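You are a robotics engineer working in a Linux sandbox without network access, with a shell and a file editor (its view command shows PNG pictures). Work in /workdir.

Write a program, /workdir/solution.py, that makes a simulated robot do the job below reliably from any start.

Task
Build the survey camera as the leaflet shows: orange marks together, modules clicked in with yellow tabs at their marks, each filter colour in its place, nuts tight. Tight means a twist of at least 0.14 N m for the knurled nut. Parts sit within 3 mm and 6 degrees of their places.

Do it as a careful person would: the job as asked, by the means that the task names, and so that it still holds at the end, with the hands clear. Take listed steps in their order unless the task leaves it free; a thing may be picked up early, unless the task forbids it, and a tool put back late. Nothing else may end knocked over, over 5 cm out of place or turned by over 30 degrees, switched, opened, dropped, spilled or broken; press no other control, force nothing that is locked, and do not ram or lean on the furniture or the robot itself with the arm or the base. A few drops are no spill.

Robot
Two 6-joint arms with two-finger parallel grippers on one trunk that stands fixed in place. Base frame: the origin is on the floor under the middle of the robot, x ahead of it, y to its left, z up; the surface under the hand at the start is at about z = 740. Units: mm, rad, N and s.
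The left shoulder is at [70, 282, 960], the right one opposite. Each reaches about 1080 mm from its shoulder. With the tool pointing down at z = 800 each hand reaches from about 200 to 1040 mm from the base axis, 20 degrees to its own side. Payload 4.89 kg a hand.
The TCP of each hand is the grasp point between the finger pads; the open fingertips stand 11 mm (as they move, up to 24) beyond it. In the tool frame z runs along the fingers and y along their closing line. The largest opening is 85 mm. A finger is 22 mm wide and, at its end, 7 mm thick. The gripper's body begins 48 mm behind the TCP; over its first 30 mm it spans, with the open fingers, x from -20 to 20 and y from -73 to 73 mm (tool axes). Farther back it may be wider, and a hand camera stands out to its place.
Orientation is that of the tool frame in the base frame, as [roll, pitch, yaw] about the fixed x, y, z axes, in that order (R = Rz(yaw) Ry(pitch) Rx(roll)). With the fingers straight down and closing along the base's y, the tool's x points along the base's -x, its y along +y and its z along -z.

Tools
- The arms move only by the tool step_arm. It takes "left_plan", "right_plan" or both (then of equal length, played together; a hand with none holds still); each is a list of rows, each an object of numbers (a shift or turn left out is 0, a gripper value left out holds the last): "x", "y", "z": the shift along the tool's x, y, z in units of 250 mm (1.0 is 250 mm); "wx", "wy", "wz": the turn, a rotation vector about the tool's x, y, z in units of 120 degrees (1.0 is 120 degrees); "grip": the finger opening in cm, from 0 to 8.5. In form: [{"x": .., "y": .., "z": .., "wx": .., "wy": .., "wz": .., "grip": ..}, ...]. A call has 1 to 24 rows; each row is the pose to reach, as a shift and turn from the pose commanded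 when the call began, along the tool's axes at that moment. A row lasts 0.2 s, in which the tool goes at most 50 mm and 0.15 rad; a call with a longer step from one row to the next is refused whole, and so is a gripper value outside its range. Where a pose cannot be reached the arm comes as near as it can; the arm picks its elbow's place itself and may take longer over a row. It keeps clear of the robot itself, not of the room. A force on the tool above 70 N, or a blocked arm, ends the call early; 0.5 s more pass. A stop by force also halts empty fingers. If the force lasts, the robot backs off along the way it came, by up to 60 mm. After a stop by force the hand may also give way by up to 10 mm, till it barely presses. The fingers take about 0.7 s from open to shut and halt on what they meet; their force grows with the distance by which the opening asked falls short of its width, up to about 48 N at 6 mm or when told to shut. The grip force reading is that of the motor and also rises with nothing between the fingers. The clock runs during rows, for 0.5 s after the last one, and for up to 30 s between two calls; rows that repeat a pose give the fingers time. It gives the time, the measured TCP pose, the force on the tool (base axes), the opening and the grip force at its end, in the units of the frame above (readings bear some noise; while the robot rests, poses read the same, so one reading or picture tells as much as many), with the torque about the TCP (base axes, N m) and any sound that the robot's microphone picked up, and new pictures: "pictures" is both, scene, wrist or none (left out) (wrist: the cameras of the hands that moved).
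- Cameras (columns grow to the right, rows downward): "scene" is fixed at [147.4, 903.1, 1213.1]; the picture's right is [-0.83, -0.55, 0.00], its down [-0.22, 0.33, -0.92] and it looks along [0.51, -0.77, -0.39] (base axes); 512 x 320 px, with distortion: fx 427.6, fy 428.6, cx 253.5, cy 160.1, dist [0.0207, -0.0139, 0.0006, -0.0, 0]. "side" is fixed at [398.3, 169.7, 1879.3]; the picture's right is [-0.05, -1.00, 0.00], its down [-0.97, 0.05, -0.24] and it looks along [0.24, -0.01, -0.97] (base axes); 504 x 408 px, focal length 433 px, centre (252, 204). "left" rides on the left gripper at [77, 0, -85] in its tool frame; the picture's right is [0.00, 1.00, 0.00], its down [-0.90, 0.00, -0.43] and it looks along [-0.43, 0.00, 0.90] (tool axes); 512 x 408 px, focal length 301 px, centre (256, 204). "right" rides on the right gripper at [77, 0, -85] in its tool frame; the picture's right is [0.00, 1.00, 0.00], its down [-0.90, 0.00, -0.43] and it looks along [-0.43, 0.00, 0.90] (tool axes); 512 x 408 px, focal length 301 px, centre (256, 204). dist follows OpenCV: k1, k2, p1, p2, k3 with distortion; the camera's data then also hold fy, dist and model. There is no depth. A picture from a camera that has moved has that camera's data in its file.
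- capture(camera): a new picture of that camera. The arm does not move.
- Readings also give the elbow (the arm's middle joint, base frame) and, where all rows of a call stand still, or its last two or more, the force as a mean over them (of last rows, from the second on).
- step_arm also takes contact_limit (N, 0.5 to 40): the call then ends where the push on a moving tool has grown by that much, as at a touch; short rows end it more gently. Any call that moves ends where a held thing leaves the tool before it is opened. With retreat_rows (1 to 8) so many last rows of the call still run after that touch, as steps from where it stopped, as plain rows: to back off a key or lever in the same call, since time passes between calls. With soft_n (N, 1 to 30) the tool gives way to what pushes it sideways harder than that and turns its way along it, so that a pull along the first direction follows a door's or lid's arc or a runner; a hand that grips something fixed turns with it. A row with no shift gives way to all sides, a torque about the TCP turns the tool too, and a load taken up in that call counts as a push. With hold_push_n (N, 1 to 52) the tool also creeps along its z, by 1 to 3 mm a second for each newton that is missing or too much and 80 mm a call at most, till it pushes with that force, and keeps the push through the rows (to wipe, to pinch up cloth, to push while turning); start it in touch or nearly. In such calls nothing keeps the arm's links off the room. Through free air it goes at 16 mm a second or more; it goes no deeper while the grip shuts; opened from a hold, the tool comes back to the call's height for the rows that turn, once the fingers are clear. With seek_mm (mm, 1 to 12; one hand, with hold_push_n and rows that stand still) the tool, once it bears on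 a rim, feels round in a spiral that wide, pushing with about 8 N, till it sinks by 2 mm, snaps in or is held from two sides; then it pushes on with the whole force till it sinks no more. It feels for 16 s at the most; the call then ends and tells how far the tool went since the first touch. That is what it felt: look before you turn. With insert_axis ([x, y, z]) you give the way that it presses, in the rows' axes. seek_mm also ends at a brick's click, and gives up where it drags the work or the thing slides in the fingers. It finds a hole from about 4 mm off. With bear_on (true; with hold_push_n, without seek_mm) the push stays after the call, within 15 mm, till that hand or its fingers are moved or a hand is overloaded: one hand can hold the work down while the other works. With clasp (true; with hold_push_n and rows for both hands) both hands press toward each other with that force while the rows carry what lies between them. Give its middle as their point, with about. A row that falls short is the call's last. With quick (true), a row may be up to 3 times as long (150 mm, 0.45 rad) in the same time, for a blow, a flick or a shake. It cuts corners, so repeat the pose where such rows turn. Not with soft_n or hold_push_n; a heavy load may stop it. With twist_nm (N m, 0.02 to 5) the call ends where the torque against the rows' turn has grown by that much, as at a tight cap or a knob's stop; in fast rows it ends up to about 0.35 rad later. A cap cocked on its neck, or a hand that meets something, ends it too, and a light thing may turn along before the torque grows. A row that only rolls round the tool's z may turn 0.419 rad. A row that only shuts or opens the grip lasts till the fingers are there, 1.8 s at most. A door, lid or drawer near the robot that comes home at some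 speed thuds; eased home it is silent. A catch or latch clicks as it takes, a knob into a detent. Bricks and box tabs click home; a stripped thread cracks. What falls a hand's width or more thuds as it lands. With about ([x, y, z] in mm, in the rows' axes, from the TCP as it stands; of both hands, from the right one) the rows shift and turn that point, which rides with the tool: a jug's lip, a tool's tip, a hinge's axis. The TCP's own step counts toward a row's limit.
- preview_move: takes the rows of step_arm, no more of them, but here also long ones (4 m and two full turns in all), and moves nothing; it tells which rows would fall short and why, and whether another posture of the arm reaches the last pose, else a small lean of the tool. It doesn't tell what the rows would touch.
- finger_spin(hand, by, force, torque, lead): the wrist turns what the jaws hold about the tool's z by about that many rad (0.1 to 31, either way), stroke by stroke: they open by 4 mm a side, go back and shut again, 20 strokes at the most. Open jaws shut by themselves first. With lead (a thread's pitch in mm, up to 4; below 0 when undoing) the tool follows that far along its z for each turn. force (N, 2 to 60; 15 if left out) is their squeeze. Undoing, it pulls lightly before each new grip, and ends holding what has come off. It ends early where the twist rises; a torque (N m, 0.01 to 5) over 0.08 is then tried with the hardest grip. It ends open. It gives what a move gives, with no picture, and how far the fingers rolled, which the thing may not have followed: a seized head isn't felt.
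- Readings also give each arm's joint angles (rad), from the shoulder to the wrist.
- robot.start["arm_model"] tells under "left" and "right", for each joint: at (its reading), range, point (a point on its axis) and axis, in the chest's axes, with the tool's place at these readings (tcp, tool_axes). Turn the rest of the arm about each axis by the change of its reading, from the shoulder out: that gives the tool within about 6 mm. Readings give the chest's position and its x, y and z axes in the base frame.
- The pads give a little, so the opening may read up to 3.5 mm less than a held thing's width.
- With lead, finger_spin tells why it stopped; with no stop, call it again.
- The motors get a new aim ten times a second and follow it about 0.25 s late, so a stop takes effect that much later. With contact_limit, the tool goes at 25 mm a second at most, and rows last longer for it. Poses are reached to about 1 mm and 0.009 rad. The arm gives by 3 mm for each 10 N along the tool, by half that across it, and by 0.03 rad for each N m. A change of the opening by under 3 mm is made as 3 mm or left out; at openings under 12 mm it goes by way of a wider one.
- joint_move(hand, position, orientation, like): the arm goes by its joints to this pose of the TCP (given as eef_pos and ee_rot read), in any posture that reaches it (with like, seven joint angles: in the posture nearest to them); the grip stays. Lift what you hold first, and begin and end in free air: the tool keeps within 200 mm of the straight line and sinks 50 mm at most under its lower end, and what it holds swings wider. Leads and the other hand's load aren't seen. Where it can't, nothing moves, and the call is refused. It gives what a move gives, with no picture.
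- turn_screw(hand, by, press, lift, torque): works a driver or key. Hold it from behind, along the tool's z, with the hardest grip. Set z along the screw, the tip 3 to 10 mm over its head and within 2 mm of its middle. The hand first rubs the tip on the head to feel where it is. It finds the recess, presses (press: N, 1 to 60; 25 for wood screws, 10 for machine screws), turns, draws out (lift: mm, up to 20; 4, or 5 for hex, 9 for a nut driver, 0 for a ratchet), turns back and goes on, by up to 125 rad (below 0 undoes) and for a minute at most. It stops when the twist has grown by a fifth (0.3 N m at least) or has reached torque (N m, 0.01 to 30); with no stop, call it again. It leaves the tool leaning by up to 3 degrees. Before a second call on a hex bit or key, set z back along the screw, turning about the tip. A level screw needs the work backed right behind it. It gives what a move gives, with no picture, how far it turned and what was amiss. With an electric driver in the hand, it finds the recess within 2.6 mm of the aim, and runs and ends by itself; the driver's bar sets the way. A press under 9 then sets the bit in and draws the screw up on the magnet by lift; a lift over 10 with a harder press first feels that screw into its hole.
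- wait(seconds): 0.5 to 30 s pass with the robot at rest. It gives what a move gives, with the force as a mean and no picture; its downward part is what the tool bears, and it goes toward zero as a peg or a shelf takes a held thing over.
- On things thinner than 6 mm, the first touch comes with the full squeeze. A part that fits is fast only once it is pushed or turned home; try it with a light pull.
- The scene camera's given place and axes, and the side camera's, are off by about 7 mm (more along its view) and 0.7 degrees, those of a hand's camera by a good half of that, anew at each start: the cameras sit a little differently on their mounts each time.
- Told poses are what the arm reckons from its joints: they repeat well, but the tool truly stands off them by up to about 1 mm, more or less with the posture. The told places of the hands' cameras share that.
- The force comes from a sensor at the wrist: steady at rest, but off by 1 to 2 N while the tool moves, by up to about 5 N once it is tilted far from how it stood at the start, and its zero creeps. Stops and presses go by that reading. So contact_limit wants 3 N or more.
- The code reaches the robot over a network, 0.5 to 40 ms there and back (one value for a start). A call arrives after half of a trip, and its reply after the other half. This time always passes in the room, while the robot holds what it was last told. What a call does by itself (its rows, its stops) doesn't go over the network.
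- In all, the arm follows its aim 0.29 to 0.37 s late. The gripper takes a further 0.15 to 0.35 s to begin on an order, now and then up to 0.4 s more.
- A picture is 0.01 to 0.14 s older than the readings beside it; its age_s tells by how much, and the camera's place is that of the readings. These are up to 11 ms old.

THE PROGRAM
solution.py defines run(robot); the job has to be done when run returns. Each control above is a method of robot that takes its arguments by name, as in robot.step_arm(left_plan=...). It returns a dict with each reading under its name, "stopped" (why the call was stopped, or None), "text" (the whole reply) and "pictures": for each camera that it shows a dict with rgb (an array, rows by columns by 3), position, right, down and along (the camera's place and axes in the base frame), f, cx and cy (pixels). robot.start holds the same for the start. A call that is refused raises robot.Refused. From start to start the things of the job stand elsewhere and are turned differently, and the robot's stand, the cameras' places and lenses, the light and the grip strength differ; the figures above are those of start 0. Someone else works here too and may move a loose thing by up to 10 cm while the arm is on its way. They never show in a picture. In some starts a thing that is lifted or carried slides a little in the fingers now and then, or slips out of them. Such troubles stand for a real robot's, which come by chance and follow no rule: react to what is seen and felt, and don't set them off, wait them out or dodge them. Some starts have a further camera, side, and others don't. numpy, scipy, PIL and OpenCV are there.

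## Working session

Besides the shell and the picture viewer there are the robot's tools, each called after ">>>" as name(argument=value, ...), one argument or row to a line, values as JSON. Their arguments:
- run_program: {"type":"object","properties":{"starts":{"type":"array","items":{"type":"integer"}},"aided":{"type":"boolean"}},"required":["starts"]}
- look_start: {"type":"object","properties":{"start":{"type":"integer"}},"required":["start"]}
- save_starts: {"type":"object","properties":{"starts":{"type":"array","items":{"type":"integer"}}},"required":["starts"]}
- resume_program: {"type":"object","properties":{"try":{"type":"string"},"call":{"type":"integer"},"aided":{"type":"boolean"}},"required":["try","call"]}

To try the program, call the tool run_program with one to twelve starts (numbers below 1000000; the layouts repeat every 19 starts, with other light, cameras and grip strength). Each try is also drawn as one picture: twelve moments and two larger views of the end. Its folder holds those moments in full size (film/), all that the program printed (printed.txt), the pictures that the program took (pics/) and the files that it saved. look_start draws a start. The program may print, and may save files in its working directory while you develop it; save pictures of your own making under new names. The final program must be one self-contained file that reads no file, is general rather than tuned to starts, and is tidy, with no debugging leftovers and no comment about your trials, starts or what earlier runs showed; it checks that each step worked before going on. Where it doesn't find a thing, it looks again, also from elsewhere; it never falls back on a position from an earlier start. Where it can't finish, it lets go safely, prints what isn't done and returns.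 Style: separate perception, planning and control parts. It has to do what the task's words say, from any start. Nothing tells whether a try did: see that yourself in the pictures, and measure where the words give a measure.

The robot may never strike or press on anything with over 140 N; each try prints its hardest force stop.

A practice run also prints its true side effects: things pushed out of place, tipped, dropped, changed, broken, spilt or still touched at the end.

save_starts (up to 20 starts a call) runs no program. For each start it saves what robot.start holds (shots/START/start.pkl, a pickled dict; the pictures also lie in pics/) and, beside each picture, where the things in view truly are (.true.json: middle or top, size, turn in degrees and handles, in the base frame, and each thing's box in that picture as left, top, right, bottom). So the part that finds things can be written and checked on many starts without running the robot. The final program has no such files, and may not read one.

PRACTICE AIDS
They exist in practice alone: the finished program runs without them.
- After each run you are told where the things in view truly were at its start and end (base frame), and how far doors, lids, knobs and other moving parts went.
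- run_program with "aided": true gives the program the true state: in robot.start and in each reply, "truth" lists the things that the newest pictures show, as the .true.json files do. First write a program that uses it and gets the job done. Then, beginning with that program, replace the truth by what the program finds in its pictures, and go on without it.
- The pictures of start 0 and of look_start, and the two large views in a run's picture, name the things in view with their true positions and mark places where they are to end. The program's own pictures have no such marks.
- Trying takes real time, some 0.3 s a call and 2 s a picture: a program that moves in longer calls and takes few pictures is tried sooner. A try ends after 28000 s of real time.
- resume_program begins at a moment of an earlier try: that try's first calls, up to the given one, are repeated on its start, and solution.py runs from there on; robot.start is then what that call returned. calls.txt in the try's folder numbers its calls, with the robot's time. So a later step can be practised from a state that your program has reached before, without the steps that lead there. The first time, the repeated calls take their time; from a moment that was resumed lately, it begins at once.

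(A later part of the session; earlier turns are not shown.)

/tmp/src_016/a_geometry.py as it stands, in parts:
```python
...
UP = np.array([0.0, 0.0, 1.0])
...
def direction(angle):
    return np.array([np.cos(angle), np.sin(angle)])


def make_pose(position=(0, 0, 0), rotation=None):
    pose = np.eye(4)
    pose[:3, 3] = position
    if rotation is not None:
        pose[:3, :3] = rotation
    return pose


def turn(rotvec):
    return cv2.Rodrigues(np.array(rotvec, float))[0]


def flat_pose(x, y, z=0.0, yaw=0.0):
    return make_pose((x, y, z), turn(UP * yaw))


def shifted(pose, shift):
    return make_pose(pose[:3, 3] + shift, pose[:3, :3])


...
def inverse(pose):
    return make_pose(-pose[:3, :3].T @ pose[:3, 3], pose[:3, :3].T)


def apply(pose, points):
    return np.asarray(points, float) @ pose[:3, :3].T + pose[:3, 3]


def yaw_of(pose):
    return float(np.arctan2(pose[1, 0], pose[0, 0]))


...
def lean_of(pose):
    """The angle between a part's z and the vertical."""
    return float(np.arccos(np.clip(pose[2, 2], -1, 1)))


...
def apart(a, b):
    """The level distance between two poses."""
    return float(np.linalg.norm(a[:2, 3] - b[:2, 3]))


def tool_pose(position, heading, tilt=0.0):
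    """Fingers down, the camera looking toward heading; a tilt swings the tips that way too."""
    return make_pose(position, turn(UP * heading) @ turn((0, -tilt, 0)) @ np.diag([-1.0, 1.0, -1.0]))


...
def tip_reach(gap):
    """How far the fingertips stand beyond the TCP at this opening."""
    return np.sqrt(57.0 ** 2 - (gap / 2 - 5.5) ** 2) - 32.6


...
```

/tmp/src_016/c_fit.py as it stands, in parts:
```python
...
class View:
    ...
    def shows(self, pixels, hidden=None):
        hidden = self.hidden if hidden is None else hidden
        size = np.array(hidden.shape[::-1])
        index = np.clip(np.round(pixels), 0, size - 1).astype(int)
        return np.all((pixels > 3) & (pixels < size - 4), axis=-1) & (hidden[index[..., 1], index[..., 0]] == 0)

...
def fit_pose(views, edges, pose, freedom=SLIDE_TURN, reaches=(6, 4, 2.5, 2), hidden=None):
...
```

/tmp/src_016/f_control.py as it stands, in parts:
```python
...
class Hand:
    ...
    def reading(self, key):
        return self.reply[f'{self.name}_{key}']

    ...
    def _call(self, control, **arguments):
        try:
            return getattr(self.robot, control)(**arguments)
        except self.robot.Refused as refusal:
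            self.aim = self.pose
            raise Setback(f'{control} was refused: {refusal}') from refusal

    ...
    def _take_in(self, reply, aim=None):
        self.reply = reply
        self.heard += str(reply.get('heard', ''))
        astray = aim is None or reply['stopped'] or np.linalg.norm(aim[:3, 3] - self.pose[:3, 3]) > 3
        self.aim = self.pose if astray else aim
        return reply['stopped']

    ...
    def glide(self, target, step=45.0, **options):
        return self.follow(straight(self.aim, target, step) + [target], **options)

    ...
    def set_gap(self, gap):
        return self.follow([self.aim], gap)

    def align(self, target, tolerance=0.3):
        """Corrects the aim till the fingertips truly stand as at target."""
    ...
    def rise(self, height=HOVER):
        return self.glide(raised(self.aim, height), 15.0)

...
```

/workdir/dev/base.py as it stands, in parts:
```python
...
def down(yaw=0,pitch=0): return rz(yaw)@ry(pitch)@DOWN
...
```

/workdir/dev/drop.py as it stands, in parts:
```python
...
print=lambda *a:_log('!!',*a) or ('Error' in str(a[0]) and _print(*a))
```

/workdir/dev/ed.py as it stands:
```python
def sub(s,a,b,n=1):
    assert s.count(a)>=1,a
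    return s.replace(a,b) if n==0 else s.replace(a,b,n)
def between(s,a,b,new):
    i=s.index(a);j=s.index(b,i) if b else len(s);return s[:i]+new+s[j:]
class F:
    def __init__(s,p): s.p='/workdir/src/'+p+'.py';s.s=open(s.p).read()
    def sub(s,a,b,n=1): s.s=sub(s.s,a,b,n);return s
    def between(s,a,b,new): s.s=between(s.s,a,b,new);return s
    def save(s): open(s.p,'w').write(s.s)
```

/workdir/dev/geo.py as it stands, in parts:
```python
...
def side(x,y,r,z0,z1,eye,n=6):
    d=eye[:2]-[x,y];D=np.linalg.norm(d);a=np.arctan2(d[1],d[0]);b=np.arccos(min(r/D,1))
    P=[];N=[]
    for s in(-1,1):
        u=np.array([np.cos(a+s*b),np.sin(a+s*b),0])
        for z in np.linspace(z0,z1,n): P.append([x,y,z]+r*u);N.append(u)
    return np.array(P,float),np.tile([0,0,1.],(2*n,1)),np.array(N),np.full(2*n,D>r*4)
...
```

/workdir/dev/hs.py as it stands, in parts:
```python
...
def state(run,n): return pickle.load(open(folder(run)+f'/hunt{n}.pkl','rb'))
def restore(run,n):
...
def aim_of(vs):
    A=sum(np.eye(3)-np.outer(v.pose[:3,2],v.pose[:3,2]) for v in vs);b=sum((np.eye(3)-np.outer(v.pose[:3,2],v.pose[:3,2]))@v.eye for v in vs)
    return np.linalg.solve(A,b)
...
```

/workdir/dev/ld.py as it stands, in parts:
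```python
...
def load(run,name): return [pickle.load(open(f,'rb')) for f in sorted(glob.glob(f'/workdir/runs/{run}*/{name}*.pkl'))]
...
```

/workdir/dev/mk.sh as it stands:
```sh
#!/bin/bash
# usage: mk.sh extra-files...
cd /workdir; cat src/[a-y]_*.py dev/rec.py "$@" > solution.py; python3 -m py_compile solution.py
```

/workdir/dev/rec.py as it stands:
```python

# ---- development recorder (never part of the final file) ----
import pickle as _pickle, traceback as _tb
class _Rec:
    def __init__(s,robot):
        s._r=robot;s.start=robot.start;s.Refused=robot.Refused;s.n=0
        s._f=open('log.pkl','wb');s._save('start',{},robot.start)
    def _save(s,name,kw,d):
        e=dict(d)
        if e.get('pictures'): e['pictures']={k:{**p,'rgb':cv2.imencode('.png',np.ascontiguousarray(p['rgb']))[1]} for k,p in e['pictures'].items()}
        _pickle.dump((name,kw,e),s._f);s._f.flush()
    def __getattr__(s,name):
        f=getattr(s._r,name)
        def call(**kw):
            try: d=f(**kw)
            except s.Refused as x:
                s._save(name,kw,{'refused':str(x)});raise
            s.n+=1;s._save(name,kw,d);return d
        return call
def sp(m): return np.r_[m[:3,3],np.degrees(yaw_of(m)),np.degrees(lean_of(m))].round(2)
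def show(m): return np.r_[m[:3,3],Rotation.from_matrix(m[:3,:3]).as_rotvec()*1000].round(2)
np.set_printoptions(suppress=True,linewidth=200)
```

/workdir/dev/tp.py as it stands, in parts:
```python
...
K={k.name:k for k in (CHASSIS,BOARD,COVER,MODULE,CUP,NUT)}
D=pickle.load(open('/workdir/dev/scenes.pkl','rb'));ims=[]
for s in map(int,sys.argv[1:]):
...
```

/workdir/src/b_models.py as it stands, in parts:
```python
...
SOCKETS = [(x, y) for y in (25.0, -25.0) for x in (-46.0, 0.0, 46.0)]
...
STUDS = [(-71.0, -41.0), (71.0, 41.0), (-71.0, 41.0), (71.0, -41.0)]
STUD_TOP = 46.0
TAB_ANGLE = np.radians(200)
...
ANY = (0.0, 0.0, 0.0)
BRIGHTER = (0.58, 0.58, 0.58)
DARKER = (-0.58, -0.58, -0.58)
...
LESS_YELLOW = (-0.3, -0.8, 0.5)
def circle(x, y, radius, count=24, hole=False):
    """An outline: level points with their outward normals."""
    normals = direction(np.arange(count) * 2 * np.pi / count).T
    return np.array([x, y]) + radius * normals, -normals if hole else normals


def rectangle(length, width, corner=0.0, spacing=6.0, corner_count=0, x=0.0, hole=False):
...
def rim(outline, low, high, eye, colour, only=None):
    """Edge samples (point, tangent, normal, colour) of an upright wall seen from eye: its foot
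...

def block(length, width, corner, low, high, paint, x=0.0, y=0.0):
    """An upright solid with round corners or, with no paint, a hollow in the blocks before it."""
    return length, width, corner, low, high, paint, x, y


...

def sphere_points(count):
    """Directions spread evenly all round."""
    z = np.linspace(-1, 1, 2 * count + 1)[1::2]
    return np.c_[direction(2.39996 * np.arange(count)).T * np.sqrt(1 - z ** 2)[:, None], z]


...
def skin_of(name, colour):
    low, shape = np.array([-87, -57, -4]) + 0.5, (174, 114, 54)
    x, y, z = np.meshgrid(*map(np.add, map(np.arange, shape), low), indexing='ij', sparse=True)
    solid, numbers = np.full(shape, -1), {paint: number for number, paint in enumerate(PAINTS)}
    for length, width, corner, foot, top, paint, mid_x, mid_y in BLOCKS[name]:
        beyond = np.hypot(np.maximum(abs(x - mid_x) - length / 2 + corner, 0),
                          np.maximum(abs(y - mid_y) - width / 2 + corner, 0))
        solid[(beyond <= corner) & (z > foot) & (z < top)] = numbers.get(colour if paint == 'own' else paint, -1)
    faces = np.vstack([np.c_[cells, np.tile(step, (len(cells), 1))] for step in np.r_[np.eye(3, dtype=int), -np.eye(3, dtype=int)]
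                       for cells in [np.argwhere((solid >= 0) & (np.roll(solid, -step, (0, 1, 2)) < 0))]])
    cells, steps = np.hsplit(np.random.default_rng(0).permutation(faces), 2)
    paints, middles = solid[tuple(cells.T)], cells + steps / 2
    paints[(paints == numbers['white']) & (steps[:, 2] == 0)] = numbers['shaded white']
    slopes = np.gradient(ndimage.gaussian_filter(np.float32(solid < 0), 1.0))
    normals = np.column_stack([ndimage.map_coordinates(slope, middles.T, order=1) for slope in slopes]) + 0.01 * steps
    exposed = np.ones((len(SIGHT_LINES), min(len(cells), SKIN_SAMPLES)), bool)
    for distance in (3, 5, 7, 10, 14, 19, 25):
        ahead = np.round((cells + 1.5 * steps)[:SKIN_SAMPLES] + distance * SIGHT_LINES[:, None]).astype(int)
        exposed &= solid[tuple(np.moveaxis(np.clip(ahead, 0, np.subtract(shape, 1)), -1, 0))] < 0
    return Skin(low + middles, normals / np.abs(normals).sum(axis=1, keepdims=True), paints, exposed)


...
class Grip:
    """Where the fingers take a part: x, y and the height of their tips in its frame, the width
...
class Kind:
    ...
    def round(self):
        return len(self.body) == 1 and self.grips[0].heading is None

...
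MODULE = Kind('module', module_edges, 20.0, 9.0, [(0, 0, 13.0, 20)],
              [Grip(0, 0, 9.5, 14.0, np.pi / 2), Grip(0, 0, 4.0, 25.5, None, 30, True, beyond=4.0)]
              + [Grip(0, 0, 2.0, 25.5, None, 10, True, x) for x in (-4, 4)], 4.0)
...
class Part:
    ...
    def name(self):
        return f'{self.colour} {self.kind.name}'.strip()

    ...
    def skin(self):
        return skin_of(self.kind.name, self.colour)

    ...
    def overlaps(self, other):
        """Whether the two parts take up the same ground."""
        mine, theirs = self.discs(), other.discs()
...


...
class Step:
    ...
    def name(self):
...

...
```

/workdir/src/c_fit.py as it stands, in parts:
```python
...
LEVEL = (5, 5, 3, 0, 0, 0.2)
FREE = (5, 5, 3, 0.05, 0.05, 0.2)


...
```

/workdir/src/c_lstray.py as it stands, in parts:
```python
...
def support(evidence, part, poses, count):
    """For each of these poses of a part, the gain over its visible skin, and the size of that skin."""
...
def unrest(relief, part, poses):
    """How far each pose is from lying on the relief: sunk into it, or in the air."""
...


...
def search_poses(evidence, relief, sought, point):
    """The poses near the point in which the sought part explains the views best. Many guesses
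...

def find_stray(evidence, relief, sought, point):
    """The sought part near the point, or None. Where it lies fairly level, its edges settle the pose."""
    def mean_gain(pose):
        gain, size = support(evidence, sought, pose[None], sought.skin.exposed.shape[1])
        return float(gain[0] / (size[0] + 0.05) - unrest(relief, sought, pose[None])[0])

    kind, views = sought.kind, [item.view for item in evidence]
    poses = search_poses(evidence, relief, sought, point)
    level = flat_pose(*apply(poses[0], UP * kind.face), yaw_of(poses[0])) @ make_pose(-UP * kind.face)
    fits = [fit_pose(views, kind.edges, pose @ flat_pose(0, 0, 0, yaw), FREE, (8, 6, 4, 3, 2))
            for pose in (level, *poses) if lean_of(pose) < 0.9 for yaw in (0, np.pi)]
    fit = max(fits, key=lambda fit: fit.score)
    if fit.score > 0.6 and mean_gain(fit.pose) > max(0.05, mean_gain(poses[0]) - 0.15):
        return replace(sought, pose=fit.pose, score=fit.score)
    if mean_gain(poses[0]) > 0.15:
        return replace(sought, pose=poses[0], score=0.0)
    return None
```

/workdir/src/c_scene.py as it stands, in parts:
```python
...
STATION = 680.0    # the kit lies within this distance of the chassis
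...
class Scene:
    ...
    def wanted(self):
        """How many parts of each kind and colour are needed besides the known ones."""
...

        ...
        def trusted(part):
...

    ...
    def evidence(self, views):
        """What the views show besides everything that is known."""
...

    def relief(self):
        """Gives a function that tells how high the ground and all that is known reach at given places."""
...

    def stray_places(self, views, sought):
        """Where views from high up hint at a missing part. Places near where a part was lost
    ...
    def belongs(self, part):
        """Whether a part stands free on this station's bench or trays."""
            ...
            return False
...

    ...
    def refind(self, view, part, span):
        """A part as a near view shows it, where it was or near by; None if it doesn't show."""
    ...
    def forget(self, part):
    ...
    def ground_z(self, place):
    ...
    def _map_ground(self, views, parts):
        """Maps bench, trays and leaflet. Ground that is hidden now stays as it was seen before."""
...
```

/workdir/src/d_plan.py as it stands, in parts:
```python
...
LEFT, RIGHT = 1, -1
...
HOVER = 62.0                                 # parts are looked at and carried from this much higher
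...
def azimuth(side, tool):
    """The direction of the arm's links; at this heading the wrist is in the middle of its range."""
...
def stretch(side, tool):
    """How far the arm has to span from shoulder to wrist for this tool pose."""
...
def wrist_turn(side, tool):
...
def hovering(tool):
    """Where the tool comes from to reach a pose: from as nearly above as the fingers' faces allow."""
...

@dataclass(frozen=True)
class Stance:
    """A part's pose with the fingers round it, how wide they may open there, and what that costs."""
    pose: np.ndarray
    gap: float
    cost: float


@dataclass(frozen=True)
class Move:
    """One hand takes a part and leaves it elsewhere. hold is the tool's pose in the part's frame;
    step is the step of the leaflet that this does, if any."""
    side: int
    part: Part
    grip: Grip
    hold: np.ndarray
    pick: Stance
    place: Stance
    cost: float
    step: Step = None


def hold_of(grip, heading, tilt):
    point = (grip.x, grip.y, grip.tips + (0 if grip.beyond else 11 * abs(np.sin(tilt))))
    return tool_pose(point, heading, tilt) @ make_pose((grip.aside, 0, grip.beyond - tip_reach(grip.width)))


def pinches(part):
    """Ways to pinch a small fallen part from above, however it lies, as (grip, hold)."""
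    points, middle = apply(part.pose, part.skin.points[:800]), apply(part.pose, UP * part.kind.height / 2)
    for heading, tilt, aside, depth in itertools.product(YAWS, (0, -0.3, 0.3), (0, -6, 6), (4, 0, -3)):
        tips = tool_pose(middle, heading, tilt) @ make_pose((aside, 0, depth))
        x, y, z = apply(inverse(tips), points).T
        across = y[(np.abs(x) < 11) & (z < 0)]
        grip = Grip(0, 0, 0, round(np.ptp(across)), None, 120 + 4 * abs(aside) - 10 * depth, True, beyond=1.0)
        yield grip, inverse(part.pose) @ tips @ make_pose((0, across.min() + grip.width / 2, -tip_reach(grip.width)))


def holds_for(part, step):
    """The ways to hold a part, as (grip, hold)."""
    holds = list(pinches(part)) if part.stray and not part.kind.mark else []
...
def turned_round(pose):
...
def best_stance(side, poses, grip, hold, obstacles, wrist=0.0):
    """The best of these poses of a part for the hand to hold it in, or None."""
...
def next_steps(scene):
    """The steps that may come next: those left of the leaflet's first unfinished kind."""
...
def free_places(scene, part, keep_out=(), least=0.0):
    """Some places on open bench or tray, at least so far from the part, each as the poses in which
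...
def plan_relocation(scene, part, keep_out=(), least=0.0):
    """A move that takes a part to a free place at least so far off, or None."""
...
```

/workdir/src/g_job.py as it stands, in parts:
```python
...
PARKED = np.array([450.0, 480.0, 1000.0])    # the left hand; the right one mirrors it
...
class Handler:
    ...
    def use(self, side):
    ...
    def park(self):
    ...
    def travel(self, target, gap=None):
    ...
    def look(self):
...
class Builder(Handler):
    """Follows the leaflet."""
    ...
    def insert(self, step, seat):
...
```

```bash
cd /workdir/dev; cp -r ../src /tmp/src_017; cat > /tmp/e1.py <<'E'
import sys; sys.path.insert(0,'/workdir/dev')
from ed import F
f=F('b_models')
f.between('def block(length','def sphere_points','''@dataclass(frozen=True)
class Block:
    """An upright solid with round corners or, with no paint, a hollow in the blocks before it."""
    length: float
    width: float
    corner: float
    low: float
    high: float
    paint: str
    x: float = 0.0
    y: float = 0.0

    def contains(self, x, y, z, margin=0.0):
        beyond = np.hypot(np.maximum(abs(x - self.x) - self.length / 2 + self.corner, 0),
                          np.maximum(abs(y - self.y) - self.width / 2 + self.corner, 0))
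        return (beyond <= self.corner - margin) & (z > self.low + margin) & (z < self.high - margin)

    @functools.cached_property
    def outline(self):
        return rectangle(self.length, self.width, self.corner, 2.5, round(0.6 * self.corner))

    def contour(self, eye):
        """Edge samples where the faces that the eye sees meet those that it doesn't."""
        points, normals = self.outline
        facing, rows = np.sum((eye[:2] - points) * normals, axis=1), []
        for z, up in ((self.low, -1), (self.high, 1)):
            edge = rim(self.outline, z, z, eye, ANY) + up * np.eye(12)[8]
            rows.append(edge[(facing > 0) != (up * (eye[2] - z) > 0)])
        for k in np.flatnonzero(facing * np.roll(facing, 1) < 0):
            k -= abs(facing[k - 1]) < abs(facing[k])
            rows += [[*points[k], z, *UP, *normals[k], 0, *ANY] for z in np.arange(self.low + 1, self.high, 2.0)]
        return np.vstack(rows)


def pegs(places, radius, low, high, paint):
    return [Block(2 * radius, 2 * radius, radius, low, high, paint, x, y) for x, y in places]


def silhouette(blocks, markings):
    """The edges of a stack of blocks as seen from any side. A marking on its top (up is 1) or
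    its underside (-1) is given as outline, z, up, colour and which side of it shows."""
    def edges(eye):
        sight = eye / np.linalg.norm(eye)
        rows = np.vstack([block.contour(eye) for block in blocks])
        probes = rows[:, None, :3] + np.linspace(-24, 24, 25)[:, None] * sight
        covered = np.any([block.contains(*probes.T, 0.2) for block in blocks], axis=(0, 1))
        return np.vstack([rows[~covered]] + [rim(outline, z, z, eye, colour, only)
                                             for outline, z, up, colour, only in markings if up * sight[2] > 0.25])
    return edges


MIDDLE = [(0, 0)]
TAB = [13 * direction(TAB_ANGLE + angle) for angle in (-0.15, 0, 0.15)]
MODULE_STACK = (pegs(MIDDLE, 12.3, 0, 7.8, 'dark') + pegs(MIDDLE, 11.2, 7, 10.5, 'dark')
                + [Block(13.1, 20.3, 6.5, 8, 19.4, 'dark')])
CUP_STACK = pegs(MIDDLE, 15.7, 0.2, 18.1, 'own') + pegs(MIDDLE, 12.5, 17, 23.5, 'own')
NUT_STACK = pegs(MIDDLE, 8.7, 3.7, 11, 'dark') + pegs(MIDDLE, 6.5, 0.2, 4, 'dark')
SILHOUETTES = {
    'module': silhouette(MODULE_STACK, [(rectangle(11.5, 6.5, spacing=2), 0, -1, LESS_YELLOW, None)]),
    'filter cup': silhouette(CUP_STACK, [(circle(0, 0, 8.3), 24.8, 1, ANY, None),
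                                         (circle(0, 0, 14.1), 0, -1, BRIGHTER, None)]),
    'nut': silhouette(NUT_STACK, [(circle(0, 0, 2.8, 10), 11.7, 1, BRIGHTER, None),
                                  (circle(0, 0, 3.0, 10), 0, -1, BRIGHTER, None),
                                  (circle(0, 0, 6.5, 16), 0, -1, DARKER, 'near')]),
}
BLOCKS = {
    'chassis': [Block(166, 106, 10, 0, 12, 'white'), Block(160, 100, 7, 4, 12, None)]
    + pegs(STUDS, 4.5, 4, 34, 'shaded white') + pegs(STUDS, 2.5, 34, STUD_TOP, 'white'),
    'board': [Block(128, 86, 4, 0, 2, 'board'), Block(48, 8, 0, 2, 13.5, 'white')]
    + pegs(SOCKETS, 16, 2, 6, 'dark') + pegs(SOCKETS, 13.3, 2, 6, None),
    'cover': [Block(166, 106, 10, 0, 25, 'white'), Block(50, 14.5, 2, 25, 37, 'white')]
    + pegs(SOCKETS, 13, 0, 25, None),
    'module': MODULE_STACK + pegs(TAB, 1.5, 5, 8, 'yellow') + [Block(12, 6, 0, 0, 1, 'yellow')],
    'filter cup': CUP_STACK + pegs(MIDDLE, 14, 0, 17, None) + pegs(MIDDLE, 8.4, 17, 24, 'dark'),
    'nut': NUT_STACK + pegs(MIDDLE, 7.5, 10, 12, 'dark'),
}


''')
f.between('    for length, width, corner, foot, top, paint','    cells, steps = np.hsplit','''    for block in BLOCKS[name]:
        solid[block.contains(x, y, z)] = numbers.get(colour if block.paint == 'own' else block.paint, -1)
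    faces = np.vstack([np.c_[cells, np.tile(step, (len(cells), 1))]
                       for step in np.r_[np.eye(3, dtype=int), -np.eye(3, dtype=int)]
                       for cells in [np.argwhere((solid >= 0) & (np.roll(solid, -step, (0, 1, 2)) < 0))]])
''')
f.sub("[Grip(0, 0, 9.5, 14.0, np.pi / 2)","[Grip(0, 0, 10.8, 14.0, np.pi / 2)")
f.save()
f=F('c_fit')
f.sub("FREE = (5, 5, 3, 0.05, 0.05, 0.2)\n","LEANING = (5, 5, 3, 0.05, 0.05, 0.2)\nTUMBLED = (5, 5, 5, 0.3, 0.3, 0.3)\n")
f.save()
f=F('c_lstray')
f.between('def find_stray',None,'''def level_fits(views, kind, poses):
    """Fits of a long part's edges, from those of these poses in which it lies face up."""
    level = flat_pose(*apply(poses[0], UP * kind.face), yaw_of(poses[0])) @ make_pose(-UP * kind.face)
    return [fit_pose(views, kind.edges, pose @ flat_pose(0, 0, 0, yaw), LEANING, (8, 6, 4, 3, 2))
            for pose in (level, *poses) if lean_of(pose) < 0.9 for yaw in (0, np.pi)]


def tumbled_fits(views, kind, pose):
    """The best fits of a small part's silhouette, turned every way about its middle at this pose."""
    edges, middle = SILHOUETTES[kind.name], UP * kind.height / 2
    starts = [make_pose(apply(pose, middle), Rotation.align_vectors([axis], [UP])[0].as_matrix()) @ flat_pose(*-middle, yaw)
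              for axis in sphere_points(60) for yaw in np.arange(1 if kind.round else 3) * np.pi / 3]
    fits = sorted((fit_pose(views, edges, start, TUMBLED, (6, 4, 3)) for start in starts), key=lambda fit: -fit.score)
    return [fit_pose(views, edges, fit.pose, TUMBLED, (4, 3, 2, 2)) for fit in fits[:25]]


def find_stray(evidence, relief, sought, point):
    """The sought part near the point, or None. Its paint tells roughly how it lies, and its edges settle that."""
    def mean_gain(pose):
        gain, size = support(evidence, sought, pose[None], sought.skin.exposed.shape[1])
        return float(gain[0] / (size[0] + 0.05) - unrest(relief, sought, pose[None])[0])

    kind, views = sought.kind, [item.view for item in evidence]
    poses = search_poses(evidence, relief, sought, point)
    if not kind.mark:
        fit = max(tumbled_fits(views, kind, poses[0]), key=lambda fit: fit.score + mean_gain(fit.pose))
        plain = fit.score > 0.45 and mean_gain(fit.pose) > 0.0
        return replace(sought, pose=fit.pose, score=fit.score) if plain else None
    fit = max(level_fits(views, kind, poses), key=lambda fit: fit.score)
    if fit.score > 0.6 and mean_gain(fit.pose) > max(0.05, mean_gain(poses[0]) - 0.15):
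        return replace(sought, pose=fit.pose, score=fit.score)
    return replace(sought, pose=poses[0], score=0.0) if mean_gain(poses[0]) > 0.15 else None
''')
f.save()
E
python /tmp/e1.py; cat > t18.py <<'E'
from hs import *
import time
C=pickle.load(open(f'/tmp/cases{sys.argv[1]}.pkl','rb'));sel=eval(sys.argv[2]);out={}
for i,(run,n,gi,t) in enumerate(C):
    if not sel(i,t) or state(run,n)['sought'][0] in('board','cover'): continue
    sc,views,sought,groups,mk=restore(run,n);vs=[mk(k) for k in groups[gi]];pt=aim_of(vs);t0=time.time()
    ev=sc.evidence(vs);rel=sc.relief();P=search_poses(ev,rel,sought,pt);Fs=tumbled_fits(vs,sought.kind,P[0])
    Q=np.array([f.pose for f in Fs]+[P[0]]);g,s=support(ev,sought,Q,sought.skin.exposed.shape[1]);u=unrest(rel,sought,Q);G=g/(s+.05);S=np.array([f.score for f in Fs]+[-9])
    m=S+G-u;b=m.argmax();o=np.where(Q[:,:3,2]@Q[b,:3,2]<.85,m,-99).argmax();c=apply(Q[b],UP*sought.kind.height/2)
    d=lambda k:f'{np.degrees(lean_of(Q[k])):3.0f} s{S[k]:.2f} g{G[k]:.2f} u{u[k]:.2f}'
    print(i,run,sought.name[:6],f'P{G[-1]-u[-1]:.2f}',d(b),'| 2nd',d(o),*(('T',t['tilt'],(c-t['centre']).round().astype(int)) if t else ('none',c.round().astype(int))),flush=True)
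E
(python t18.py A "lambda i,t:True" > /tmp/A.txt 2>&1 &); timeout 570 python t18.py B "lambda i,t:True" > /tmp/B.txt 2>&1; cat /tmp/A.txt /tmp/B.txt
```

```text
0 16_26 blue f P0.61   0 s0.89 g0.60 u0.01 | 2nd 115 s0.37 g0.36 u0.05 T 0 [1 0 0]
2 16_26 module P0.51 119 s0.73 g0.42 u0.00 | 2nd   9 s0.62 g0.31 u0.00 T 120 [0 0 0]
5 16_33 yellow P0.60   0 s0.89 g0.59 u0.00 | 2nd  39 s0.46 g0.32 u0.06 T 0 [ 1 -1  0]
6 16_33 module P0.27   3 s0.79 g0.24 u0.02 | 2nd  76 s0.51 g0.17 u0.00 T 4 [-1  0  1]
7 16_33 module P0.35   6 s0.67 g0.33 u0.02 | 2nd  69 s0.51 g0.28 u0.02 none [837  -7 765]
8 16_33 module P-0.78  83 s0.19 g-0.82 u0.01 | 2nd  83 s0.20 g-0.82 u0.01 none [798 -88 757]
9 16_33 module P-0.48  89 s0.42 g-0.52 u0.03 | 2nd  65 s0.42 g-0.52 u0.03 none [831  43 760]
10 16_33 module P-0.49  50 s0.44 g-0.51 u0.06 | 2nd  64 s0.40 g-0.51 u0.04 none [751 -44 760]
11 16_33 module P0.62   1 s0.83 g0.61 u0.00 | 2nd   2 s0.79 g0.62 u0.00 T 0 [ 1 -1  0]
12 16_33 module P-0.47  76 s0.33 g-0.55 u0.01 | 2nd  82 s0.32 g-0.52 u0.05 none [794 148 755]
13 16_33 module P-0.55  84 s0.34 g-0.53 u0.00 | 2nd  59 s0.31 g-0.58 u0.00 none [788 148 757]
14 16_33 module P-0.92  56 s0.12 g-0.94 u0.00 | 2nd  50 s0.09 g-0.93 u0.00 none [801 229 765]
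15 16_33 module P0.72   2 s0.70 g0.72 u0.00 | 2nd  31 s0.52 g0.65 u0.16 T 0 [ 0 -1  0]
16 16_33 module P-0.77  91 s0.21 g-0.80 u0.01 | 2nd  76 s0.17 g-0.81 u0.00 none [772 420 750]
17 16_33 module P-0.81  65 s0.24 g-0.83 u0.00 | 2nd  55 s0.22 g-0.84 u0.01 none [810 414 769]
18 16_33 module P-0.73  96 s0.24 g-0.77 u0.00 | 2nd  62 s0.22 g-0.76 u0.01 none [766 421 756]
19 16_36 red fi P0.37   0 s0.94 g0.38 u0.04 | 2nd  34 s0.49 g0.17 u0.19 T 0 [-1 -1  0]
21 16_36 module P-0.01  87 s0.30 g-0.14 u0.01 | 2nd  64 s0.38 g-0.12 u0.12 none [ 702 -120  755]
22 16_36 nut P-0.22 100 s0.31 g-0.27 u0.00 | 2nd  86 s0.25 g-0.32 u0.01 none [ 626 -211  751]
23 16_36 nut P-0.44 114 s0.42 g-0.48 u0.00 | 2nd  44 s0.39 g-0.48 u0.00 none [ 691 -189  768]
24 16_36 nut P0.37  72 s0.45 g0.35 u0.00 | 2nd  92 s0.44 g0.33 u0.01 none [588  43 749]
25 16_36 module P-0.60  48 s0.48 g-0.63 u0.00 | 2nd  79 s0.48 g-0.63 u0.01 none [ 718 -219  767]
26 16_36 module P-0.57   3 s0.48 g-0.60 u0.07 | 2nd  36 s0.44 g-0.64 u0.02 none [ 677 -206  758]
27 16_36 module P-0.57  44 s0.36 g-0.64 u0.00 | 2nd  40 s0.37 g-0.66 u0.00 none [ 609 -220  779]
29 16_36 yellow P0.33   0 s0.90 g0.33 u0.02 | 2nd 179 s0.65 g0.47 u0.47 T 0 [ 0 -1  0]
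30 16_36 red fi P-0.09 112 s0.26 g-0.12 u0.00 | 2nd  78 s0.31 g-0.18 u0.00 none [ 820 -204  762]
31 16_36 module P-0.55  66 s0.43 g-0.58 u0.04 | 2nd  85 s0.30 g-0.59 u0.00 none [ 824 -168  755]
32 16_36 module P-0.51  11 s0.28 g-0.51 u0.01 | 2nd  77 s0.28 g-0.58 u0.00 none [ 705 -125  762]
33 16_36 module P-0.37  93 s0.30 g-0.37 u0.04 | 2nd  80 s0.30 g-0.44 u0.04 none [ 826 -168  749]
34 16_36 red fi P-0.10  88 s0.20 g-0.11 u0.01 | 2nd 125 s0.19 g-0.13 u0.00 none [795  74 762]
35 16_36 module P-0.68  57 s0.27 g-0.74 u0.00 | 2nd  63 s0.23 g-0.73 u0.04 none [769  35 756]
36 16_36 module P-0.66  85 s0.22 g-0.69 u0.00 | 2nd  55 s0.26 g-0.73 u0.00 none [779  35 754]
37 16_36 module P0.63   1 s0.85 g0.64 u0.00 | 2nd   1 s0.85 g0.64 u0.00 T 0 [1 0 0]
38 16_36 red fi P-0.11  92 s0.23 g-0.12 u0.01 | 2nd  81 s0.23 g-0.14 u0.00 none [772  74 762]
39 16_36 red fi P-0.11 115 s0.23 g-0.15 u0.01 | 2nd  74 s0.21 g-0.18 u0.01 none [948  75 763]
40 16_36 module P-0.58  46 s0.32 g-0.57 u0.02 | 2nd  84 s0.31 g-0.58 u0.01 none [809   3 760]
41 16_36 module P-0.42  20 s0.39 g-0.33 u0.12 | 2nd  20 s0.34 g-0.30 u0.19 none [770 109 768]
42 16_36 module P0.60   2 s0.89 g0.59 u0.00 | 2nd   1 s0.87 g0.60 u0.00 T 0 [0 0 0]
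1 17_43 nut P0.69   1 s0.94 g0.67 u0.00 | 2nd 177 s0.76 g0.64 u0.01 none [785  34 755]
2 17_43 nut P0.79   1 s0.90 g0.77 u0.00 | 2nd 177 s0.72 g0.77 u0.00 none [ 706 -176  746]
3 17_43 nut P0.73  92 s0.83 g0.79 u0.03 | 2nd  55 s0.62 g0.72 u0.01 none [877 -40 748]
4 17_43 nut P0.64 179 s0.93 g0.60 u0.00 | 2nd   1 s0.81 g0.62 u0.11 none [802  62 755]
5 17_44 module P0.77  91 s0.71 g0.72 u0.00 | 2nd  76 s0.43 g0.76 u0.05 T 90 [0 1 1]
6 17_44 module P0.61 122 s0.90 g0.59 u0.00 | 2nd   6 s0.46 g0.39 u0.00 T 122 [-1  1  1]
7 17_44 module P0.63   2 s0.79 g0.59 u0.00 | 2nd   2 s0.73 g0.59 u0.00 T 0 [-1  1  1]
8 17_44 module P0.51 179 s0.70 g0.51 u0.00 | 2nd  36 s0.49 g0.30 u0.00 T 180 [-1  1  0]
9 17_44 module P0.47 118 s0.91 g0.59 u0.00 | 2nd  69 s0.50 g0.42 u0.00 T 118 [0 0 1]
10 17_44 module P0.64   2 s0.76 g0.59 u0.00 | 2nd   2 s0.76 g0.59 u0.00 T 0 [-1  1  1]
11 17_44 module P0.34   9 s0.59 g0.30 u0.01 | 2nd  96 s0.51 g0.24 u0.00 T 0 [-1  0  0]
12 17_44 module P0.75   2 s0.73 g0.73 u0.00 | 2nd   2 s0.70 g0.69 u0.00 T 0 [-2  0  1]
13 17_44 module P0.65  87 s0.80 g0.71 u0.00 | 2nd  51 s0.62 g0.63 u0.04 T 90 [-1 -1  1]
14 17_44 module P0.74   1 s0.78 g0.74 u0.00 | 2nd   2 s0.76 g0.70 u0.00 T 0 [-1  0  1]
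15 17_44 module P0.60 122 s0.85 g0.72 u0.00 | 2nd  15 s0.50 g0.55 u0.00 T 122 [-1 -1  1]
16 17_44 module P0.73 121 s0.92 g0.72 u0.00 | 2nd  16 s0.48 g0.50 u0.01 T 122 [-1 -1  1]
17 17_44 module P0.59 121 s0.93 g0.73 u0.00 | 2nd  24 s0.44 g0.53 u0.00 T 122 [-2  0  1]
18 17_44 module P0.69 122 s0.90 g0.68 u0.00 | 2nd   5 s0.48 g0.50 u0.00 T 122 [-2 -1  1]
19 17_44 module P0.59 122 s0.93 g0.73 u0.00 | 2nd  79 s0.44 g0.51 u0.00 T 122 [-2  0  1]
20 17_44 module P0.76   2 s0.82 g0.75 u0.00 | 2nd   2 s0.83 g0.71 u0.00 T 0 [-2  0  1]
21 17_44 module P0.75   2 s0.74 g0.74 u0.00 | 2nd  84 s0.50 g0.63 u0.13 T 0 [-1  0  1]
22 17_44 module P0.75  36 s0.86 g0.66 u0.00 | 2nd  43 s0.50 g0.71 u0.03 T 36 [-1  0  1]
23 17_44 module P0.77   1 s0.70 g0.72 u0.00 | 2nd  38 s0.55 g0.66 u0.32 T 0 [-2  0  1]
24 17_45 blue f P0.62   0 s0.92 g0.61 u0.00 | 2nd 178 s0.63 g0.39 u0.28 T 0 [0 0 0]
27 17_45 nut P0.79   2 s0.84 g0.78 u0.00 | 2nd 176 s0.70 g0.77 u0.01 none [808 123 747]
28 17_45 nut P0.72 179 s0.88 g0.70 u0.00 | 2nd   1 s0.79 g0.71 u0.07 none [760 -48 784]
29 17_45 nut P0.75 179 s0.94 g0.74 u0.00 | 2nd   1 s0.83 g0.74 u0.13 none [757 -88 747]
30 17_45 nut P0.57 170 s0.83 g0.54 u0.00 | 2nd  12 s0.66 g0.55 u0.08 none [798 -23 785]
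31 17_45 nut P0.64 179 s0.86 g0.63 u0.00 | 2nd  18 s0.72 g0.64 u0.10 none [860 -35 784]
32 17_45 nut P0.71  92 s0.78 g0.75 u0.00 | 2nd  47 s0.61 g0.71 u0.00 none [788 -89 749]
33 17_46 module P0.61   2 s0.88 g0.60 u0.00 | 2nd   2 s0.85 g0.60 u0.00 T 0 [-1 -1  1]
35 17_46 nut P0.72  90 s0.79 g0.68 u0.00 | 2nd  80 s0.56 g0.66 u0.00 none [ 910 -112  748]
36 17_46 nut P0.72  59 s0.92 g0.73 u0.00 | 2nd  65 s0.57 g0.70 u0.00 none [ 705 -115  748]
37 17_46 nut P0.75   1 s0.97 g0.71 u0.00 | 2nd 180 s0.75 g0.70 u0.01 none [ 685 -144  746]
38 17_46 nut P0.68 178 s0.92 g0.65 u0.00 | 2nd   1 s0.84 g0.66 u0.17 none [698 -57 746]
39 17_46 nut P0.75  93 s0.79 g0.70 u0.01 | 2nd  87 s0.55 g0.67 u0.00 none [700 -83 748]
40 17_46 nut P0.77   1 s0.91 g0.74 u0.00 | 2nd 178 s0.73 g0.74 u0.01 T 0 [0 0 0]
41 17_46 nut P0.76   0 s0.94 g0.73 u0.00 | 2nd 173 s0.73 g0.73 u0.00 T 0 [0 0 1]
42 17_47 module P0.55   2 s0.86 g0.49 u0.00 | 2nd  34 s0.58 g0.46 u0.05 T 0 [0 0 1]
43 17_47 module P0.70   1 s0.90 g0.65 u0.00 | 2nd 118 s0.52 g0.50 u0.00 T 0 [0 0 2]
```

```bash
cd /workdir/dev; python -c "
import pickle;print(len(pickle.load(open('/tmp/casesA.pkl','rb'))),len(pickle.load(open('/tmp/casesB.pkl','rb'))))"; (timeout 560 python t18.py B "lambda i,t:i>43 and i%2" > /tmp/B1.txt 2>&1 &); timeout 560 python t18.py B "lambda i,t:i>43 and i%2==0" > /tmp/B2.txt 2>&1; sleep 10; sort -n /tmp/B1.txt /tmp/B2.txt | cut -c1-120 | awk '{$2="";print}'
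```

```text
113 206
44  module P0.20 3 s0.65 g0.17 u0.02 | 2nd 39 s0.59 g0.16 u0.00 T 0 [0 0 2]
45  module P0.60 1 s0.80 g0.60 u0.00 | 2nd 3 s0.75 g0.59 u0.00 T 0 [0 1 1]
46  module P0.46 78 s0.87 g0.53 u0.00 | 2nd 38 s0.61 g0.44 u0.00 T 77 [0 0 0]
47  module P0.62 2 s0.85 g0.56 u0.00 | 2nd 2 s0.83 g0.56 u0.00 T 0 [0 0 2]
48  yellow P0.60 0 s0.93 g0.60 u0.00 | 2nd 179 s0.72 g0.34 u0.27 T 0 [0 0 1]
49  module P0.77 2 s0.75 g0.77 u0.00 | 2nd 77 s0.50 g0.62 u0.18 T 0 [0 1 1]
50  module P0.73 90 s0.84 g0.69 u0.00 | 2nd 10 s0.49 g0.72 u0.00 T 90 [-1 1 2]
51  module P0.62 1 s0.76 g0.61 u0.00 | 2nd 2 s0.73 g0.57 u0.00 T 0 [0 1 2]
52  module P0.62 2 s0.84 g0.61 u0.00 | 2nd 49 s0.57 g0.51 u0.13 T 0 [0 1 2]
53  module P0.69 89 s0.88 g0.76 u0.00 | 2nd 17 s0.57 g0.67 u0.00 T 90 [ 0 -1 1]
54  module P0.70 3 s0.74 g0.64 u0.00 | 2nd 38 s0.57 g0.58 u0.17 T 0 [0 0 1]
55  purple P0.69 179 s0.71 g0.56 u0.03 | 2nd 77 s0.52 g0.56 u0.00 none [748 -34 753]
56  purple P0.65 179 s0.77 g0.52 u0.00 | 2nd 83 s0.48 g0.57 u0.01 T 180 [0 0 1]
57  purple P0.66 180 s0.74 g0.51 u0.00 | 2nd 104 s0.44 g0.61 u0.00 T 180 [0 0 1]
58  purple P0.69 179 s0.75 g0.51 u0.00 | 2nd 86 s0.45 g0.63 u0.00 T 180 [-1 0 1]
59  purple P0.70 179 s0.65 g0.53 u0.00 | 2nd 111 s0.40 g0.65 u0.00 T 180 [0 0 0]
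60  purple P0.72 179 s0.71 g0.54 u0.00 | 2nd 96 s0.44 g0.64 u0.00 T 180 [-1 0 1]
61  purple P0.70 180 s0.77 g0.51 u0.00 | 2nd 101 s0.44 g0.67 u0.00 T 180 [-1 0 1]
62  purple P0.71 179 s0.75 g0.55 u0.00 | 2nd 98 s0.43 g0.65 u0.00 T 180 [0 1 0]
63  purple P0.69 179 s0.73 g0.52 u0.00 | 2nd 88 s0.44 g0.65 u0.01 T 180 [-1 0 0]
64  purple P0.70 178 s0.77 g0.52 u0.00 | 2nd 84 s0.47 g0.62 u0.00 T 180 [0 0 1]
65  purple P0.74 179 s0.75 g0.55 u0.00 | 2nd 98 s0.41 g0.67 u0.00 T 180 [0 0 1]
66  purple P0.71 179 s0.76 g0.52 u0.00 | 2nd 97 s0.39 g0.67 u0.01 T 180 [ 0 -1 1]
67  purple P0.71 180 s0.73 g0.52 u0.00 | 2nd 97 s0.42 g0.64 u0.00 T 180 [0 0 0]
68  purple P0.66 180 s0.72 g0.50 u0.00 | 2nd 83 s0.48 g0.60 u0.00 T 180 [0 0 1]
69  purple P0.72 179 s0.80 g0.54 u0.00 | 2nd 83 s0.43 g0.64 u0.00 T 180 [-1 0 1]
70  purple P0.72 179 s0.76 g0.55 u0.00 | 2nd 98 s0.40 g0.66 u0.00 T 180 [0 0 1]
71  purple P0.71 180 s0.73 g0.52 u0.00 | 2nd 97 s0.39 g0.66 u0.00 T 180 [0 0 1]
72  purple P0.70 180 s0.74 g0.52 u0.00 | 2nd 99 s0.43 g0.63 u0.00 T 180 [0 0 0]
73  purple P0.70 179 s0.77 g0.49 u0.00 | 2nd 102 s0.42 g0.65 u0.00 T 180 [-1 0 1]
74  purple P0.72 179 s0.75 g0.55 u0.00 | 2nd 102 s0.42 g0.70 u0.01 T 180 [0 0 1]
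75  purple P0.74 178 s0.68 g0.55 u0.00 | 2nd 82 s0.45 g0.63 u0.03 T 180 [0 0 1]
76  purple P0.70 180 s0.73 g0.52 u0.00 | 2nd 95 s0.44 g0.64 u0.00 T 180 [0 0 0]
77  yellow P0.60 0 s0.88 g0.58 u0.00 | 2nd 179 s0.71 g0.33 u0.27 T 0 [0 0 1]
78  module P0.59 1 s0.77 g0.58 u0.00 | 2nd 78 s0.52 g0.52 u0.10 T 0 [0 1 0]
79  module P0.59 1 s0.83 g0.60 u0.00 | 2nd 40 s0.56 g0.45 u0.26 T 0 [-1 1 0]
80  module P0.74 90 s0.81 g0.78 u0.00 | 2nd 17 s0.49 g0.69 u0.00 T 90 [0 1 0]
81  module P0.70 88 s0.73 g0.75 u0.01 | 2nd 22 s0.49 g0.67 u0.08 T 90 [0 1 0]
83  red fi P0.59 1 s0.88 g0.58 u0.00 | 2nd 116 s0.46 g0.18 u0.02 T 0 [0 0 1]
```

```bash
cd /workdir/dev; nohup python t18.py B "lambda i,t:(C[i][0] in('17_53','17_52') and i%2==0) or C[i][0] in ('17_54',) and i%2==0" > /tmp/B3.txt 2>&1 &
cd /workdir/dev; cat > /tmp/e2.py <<'E'
import sys; sys.path.insert(0,'/workdir/dev')
from ed import F
f=F('c_scene')
f.sub("""        self.lost_at = None
""","""        self.lost_at = {}   # by the name of a part, where it was last known to be
        self.unsure = []    # sightings that have to be checked from near by
""")
f.sub("part.kind.mark or self.lost_at is None or any(","part.kind.mark or not self.lost_at or any(")
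f.between("        parts, self.loose = self.loose + small, []","    def surface",'''        parts, self.loose, self.unsure = self.loose + small, [], []
        for part in parts:
            if self.belongs(part) and self.wanted()[part.kind, part.colour]:
                (self.loose if trusted(part) else self.unsure).append(part)

''')
f.between("    def stray_places","    def belongs",'''    def stray_places(self, views, sought):
        """Where views from high up hint at a missing part. Unsure sightings and places near where
        parts were lost come earlier, and those that were tried in vain come later."""
        def near(place, reach):
            return np.exp(-np.sum((places - place) ** 2, axis=2) / reach ** 2)

        places = self.grid.points(0.0)[..., :2]
        region = ndimage.binary_dilation(self.ground, iterations=5) & (near(self.assembly.place, STATION) > 1 / np.e)
        bias = np.max([0 * region] + [(0.3 if name == sought.name else 0.1) * near(place, 80)
                                      for name, place in self.lost_at.items()], axis=0)
        bias = (bias + sum(0.4 * near(part.place, 20) for part in self.unsure if part.name == sought.name)
                - sum(0.15 * near(miss, 25) for miss in self.misses))
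        return stray_places(self.evidence(views), sought, self.grid, region, self.bench_z, bias)

    def add_stray(self, part, near, high):
        """Takes in a part that was hunted down. One that stands on the ground as it should is no stray."""
        self.unsure = [other for other in self.unsure if apart(other.pose, part.pose) > 15]
        standing = lean_of(part.pose) < 0.15 and abs(part.pose[2, 3] - self.ground_z(part.place)) < 3.5
        if not (standing and not part.kind.mark and any(self.refind(view, part, 30) for view in near)):
            self.loose.append(part)
            self._map_ground(high, self.loose)

''')
f.sub("""        self.forget(part)
        self.lost_at = place
""","""        self.forget(part)
        self.lost_at[part.name] = place
""")
f.save()

f=F('b_models')
f.sub("""    which it begins to mate; guide, the edges by which the next part is aimed at it.\"\"\"""",
"""    which it begins to mate; guide, the edges by which the next part is aimed at it; waist, the
    height at which the fingertips of two hands meet when one hands it to the other.\"\"\"""")
f.sub("""    guide: object = None
""","""    guide: object = None
    waist: float = None
""")
f.sub("Grip(0, 0, 11.0, 31.5, None, 30, True, beyond=5.0)], 5.0)","Grip(0, 0, 11.0, 31.5, None, 30, True, beyond=5.0)], 5.0, waist=9.0)")
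f.sub("for x in (-5, 5)], 9.0)","for x in (-5, 5)], 9.0, waist=7.3)")
f.save()

f=F('d_plan')
f.sub("SPIN_START =","MEETING = np.array([540.0, 60.0, 1150.0])    # where the left hand holds a part up for the right one\nSPIN_START =")
f.between("def plan_rescue","def plan_easing",'''def urgent_strays(scene):
    """The stray parts that are needed next or are in the way."""
    return [part for part in scene.loose if part.stray
            and (part.kind is next_steps(scene)[0].kind or part.kind.mark or part.overlaps(scene.assembly))]


def plan_rescue(scene):
    """A move that stands a stray part on a free place, or at least lays it there."""
    return next(filter(None, (plan_relocation(scene, part, least=30.0) for part in urgent_strays(scene))), None)


def plan_turnover(scene, part):
    """Two moves that turn a round part over: one hand holds it up by its foot, and the other takes
    it from there, crosswise, to a free place. None if it doesn't stand on its head within reach."""
    kind, obstacles = part.kind, scene.obstacles(without=[part])
    if kind.waist is None or lean_of(part.pose) < 2.9:
        return None
    middle, ground = apply(part.pose, UP * kind.height / 2), scene.ground_z(part.place)
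    z = ground if abs(middle[2] - kind.height / 2 - ground) < 3 else middle[2] - kind.height / 2
    foot, head = (replace(kind.grips[0], tips=tips) for tips in (kind.height - kind.waist + 0.7, kind.waist + 0.7))
    foot_hold, head_hold = hold_of(foot, 0, 0), hold_of(head, 0, 0)
    for side in sorted((LEFT, RIGHT), key=lambda side: -side * middle[1]):
        pick = best_stance(side, turned_round(flat_pose(*middle[:2], z)), foot, foot_hold, obstacles)
        places = (best_stance(-side, poses, head, head_hold, obstacles) for poses in free_places(scene, part))
        place = pick and next(filter(None, places), None)
        if place:
            meeting = MEETING * (1, side, 1)
            heading = azimuth(side, tool_pose(meeting, 0))
            held_up = Stance(tool_pose(meeting, heading, np.pi) @ inverse(foot_hold), pick.gap, 0.0)
            upright = flat_pose(*apply(held_up.pose, UP * kind.height), heading + side * np.pi / 2)
            return (Move(side, part, foot, foot_hold, pick, held_up, pick.cost),
                    Move(-side, replace(part, pose=upright, stray=False), head, head_hold,
                         Stance(upright, head.width + 13, 0.0), place, place.cost))
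    return None


''')
f.save()
E
python /tmp/e2.py; python - <<'E'
import pickle
s=pickle.load(open('/workdir/shots/0/start.pkl','rb'))
for j in s['arm_model']['left']['joints'] if 'joints' in s['arm_model']['left'] else s['arm_model']['left'].items(): print(j)
E
```

```text
('at', [-0.06999, 0.11397, 0.0, 1.67918, 1.79455, 1.5701, -0.07156])
('range', [[-2.96706, 2.96706], [-1.65806, 1.95477], [0.0, 0.0], [0.03491, 2.86234], [-1.15192, 4.76475], [-2.96706, 2.96706], [-3.05433, 3.05433]])
('point', [[60.0, 420.0, 0.0], [69.7, 282.3, 0.0], [69.7, 282.3, 0.0], [108.7, 416.4, 422.2], [490.1, 443.2, 335.8], [499.0, 316.5, 335.8], [598.9, 323.4, 235.9]])
('axis', [[0.0, 0.0, -1.0], [-0.07, 0.9975, 0.0], [0.0, 0.0, 0.0], [-0.07, 0.9975, 0.0], [0.07, -0.9975, 0.0], [0.9975, 0.07, 0.0012], [-0.0013, 0.0006, 1.0]])
('slides', [False, False, False, False, False, False, False])
('tcp', [599.1, 323.3, 93.8])
('tool_axes', [[-1.0, 0.0015, -0.0013], [0.0015, 1.0, -0.0006], [0.0013, -0.0006, -1.0]])
```

```bash
cd /workdir/dev; cat > h1.py <<'E'
def run(robot):
    b=Builder(_Rec(robot));H=b.hands
    def st(h,tag,r=None): print(tag,h.name[0],np.round(h.pose[:3,3]),h.reading('joint angles'),h.reading('force'),h.gap,(r or '')[:90],h.reply['clock'])
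    def jm(h,pose,like):
        try:
            r=h._take_in(h._call('joint_move',hand=h.name,position=pose[:3,3].tolist(),orientation=Rotation.from_matrix(pose[:3,:3]).as_euler('xyz').tolist(),like=list(like)),pose);st(h,'jm',r);return True
        except Setback as e: print(str(e)[:300])
    b.use(LEFT);b.park();b.use(RIGHT);b.park()
    for side,w,waist,ht in((LEFT,17.2,7.3,12),(RIGHT,31.5,9,24)):
        g,t=H[side],H[-side];b.hand=g
        meeting=MEETING*(1,side,1);heading=azimuth(side,tool_pose(meeting,0))
        down=tool_pose(meeting,heading);up=tool_pose(meeting,heading+np.pi,np.pi)
        b.travel(down,w);st(g,'down');q=list(g.reading('joint angles'));like=q[:5]+[-q[5]]+q[6:]
        if not jm(g,up,like):
            mid=down@make_pose(rotation=turn((-side*np.pi/2*.9,0,0)));print(mid[:3,2])
            if not(jm(g,mid,q) and jm(g,up,like)): continue
        g.align(up);st(g,'up')
        tool=tool_pose(meeting+UP*(2*tip_reach(w)+1.4),heading+side*np.pi/2)
        print('twist',np.degrees(wrist_turn(-side,tool)),stretch(-side,hovering(tool)))
        b.hand=t;t.rise(260);b.travel(hovering(tool),w+13);t.align(hovering(tool));st(t,'hover');t.look()
        r=t.glide(shifted(t.aim,-UP*HOVER),5.,contact_limit=6.);st(t,'met',r);t.align(tool);r=t.set_gap(w);st(t,'closed',r);t.look();robot.capture(camera='scene')
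        g.set_gap(w+13);st(g,'open');t.rise();b.travel(tool_pose(PARKED*(1,-side,1)+UP*260,0));b.park();st(t,'parked')
        if not jm(g,down,q): jm(g,mid,q);jm(g,down,q)
        b.hand=g;b.park();st(g,'parked')
E
./mk.sh dev/h1.py; cat /tmp/B3.txt | cut -c1-120
```

```text
138 17_53 green  P-0.73  16 s0.51 g-0.75 u0.05 | 2nd  18 s0.47 g-0.74 u0.07 none [701 -37 766]
140 17_53 green  P-0.40  39 s0.18 g-0.40 u0.03 | 2nd  44 s0.23 g-0.49 u0.04 none [1081 -307  764]
142 17_53 green  P-0.78  17 s0.19 g-0.78 u0.02 | 2nd  33 s0.17 g-0.83 u0.08 none [614  50 753]
144 17_53 green  P-0.70  16 s0.27 g-0.73 u0.04 | 2nd  42 s0.30 g-0.79 u0.03 none [698  29 775]
```

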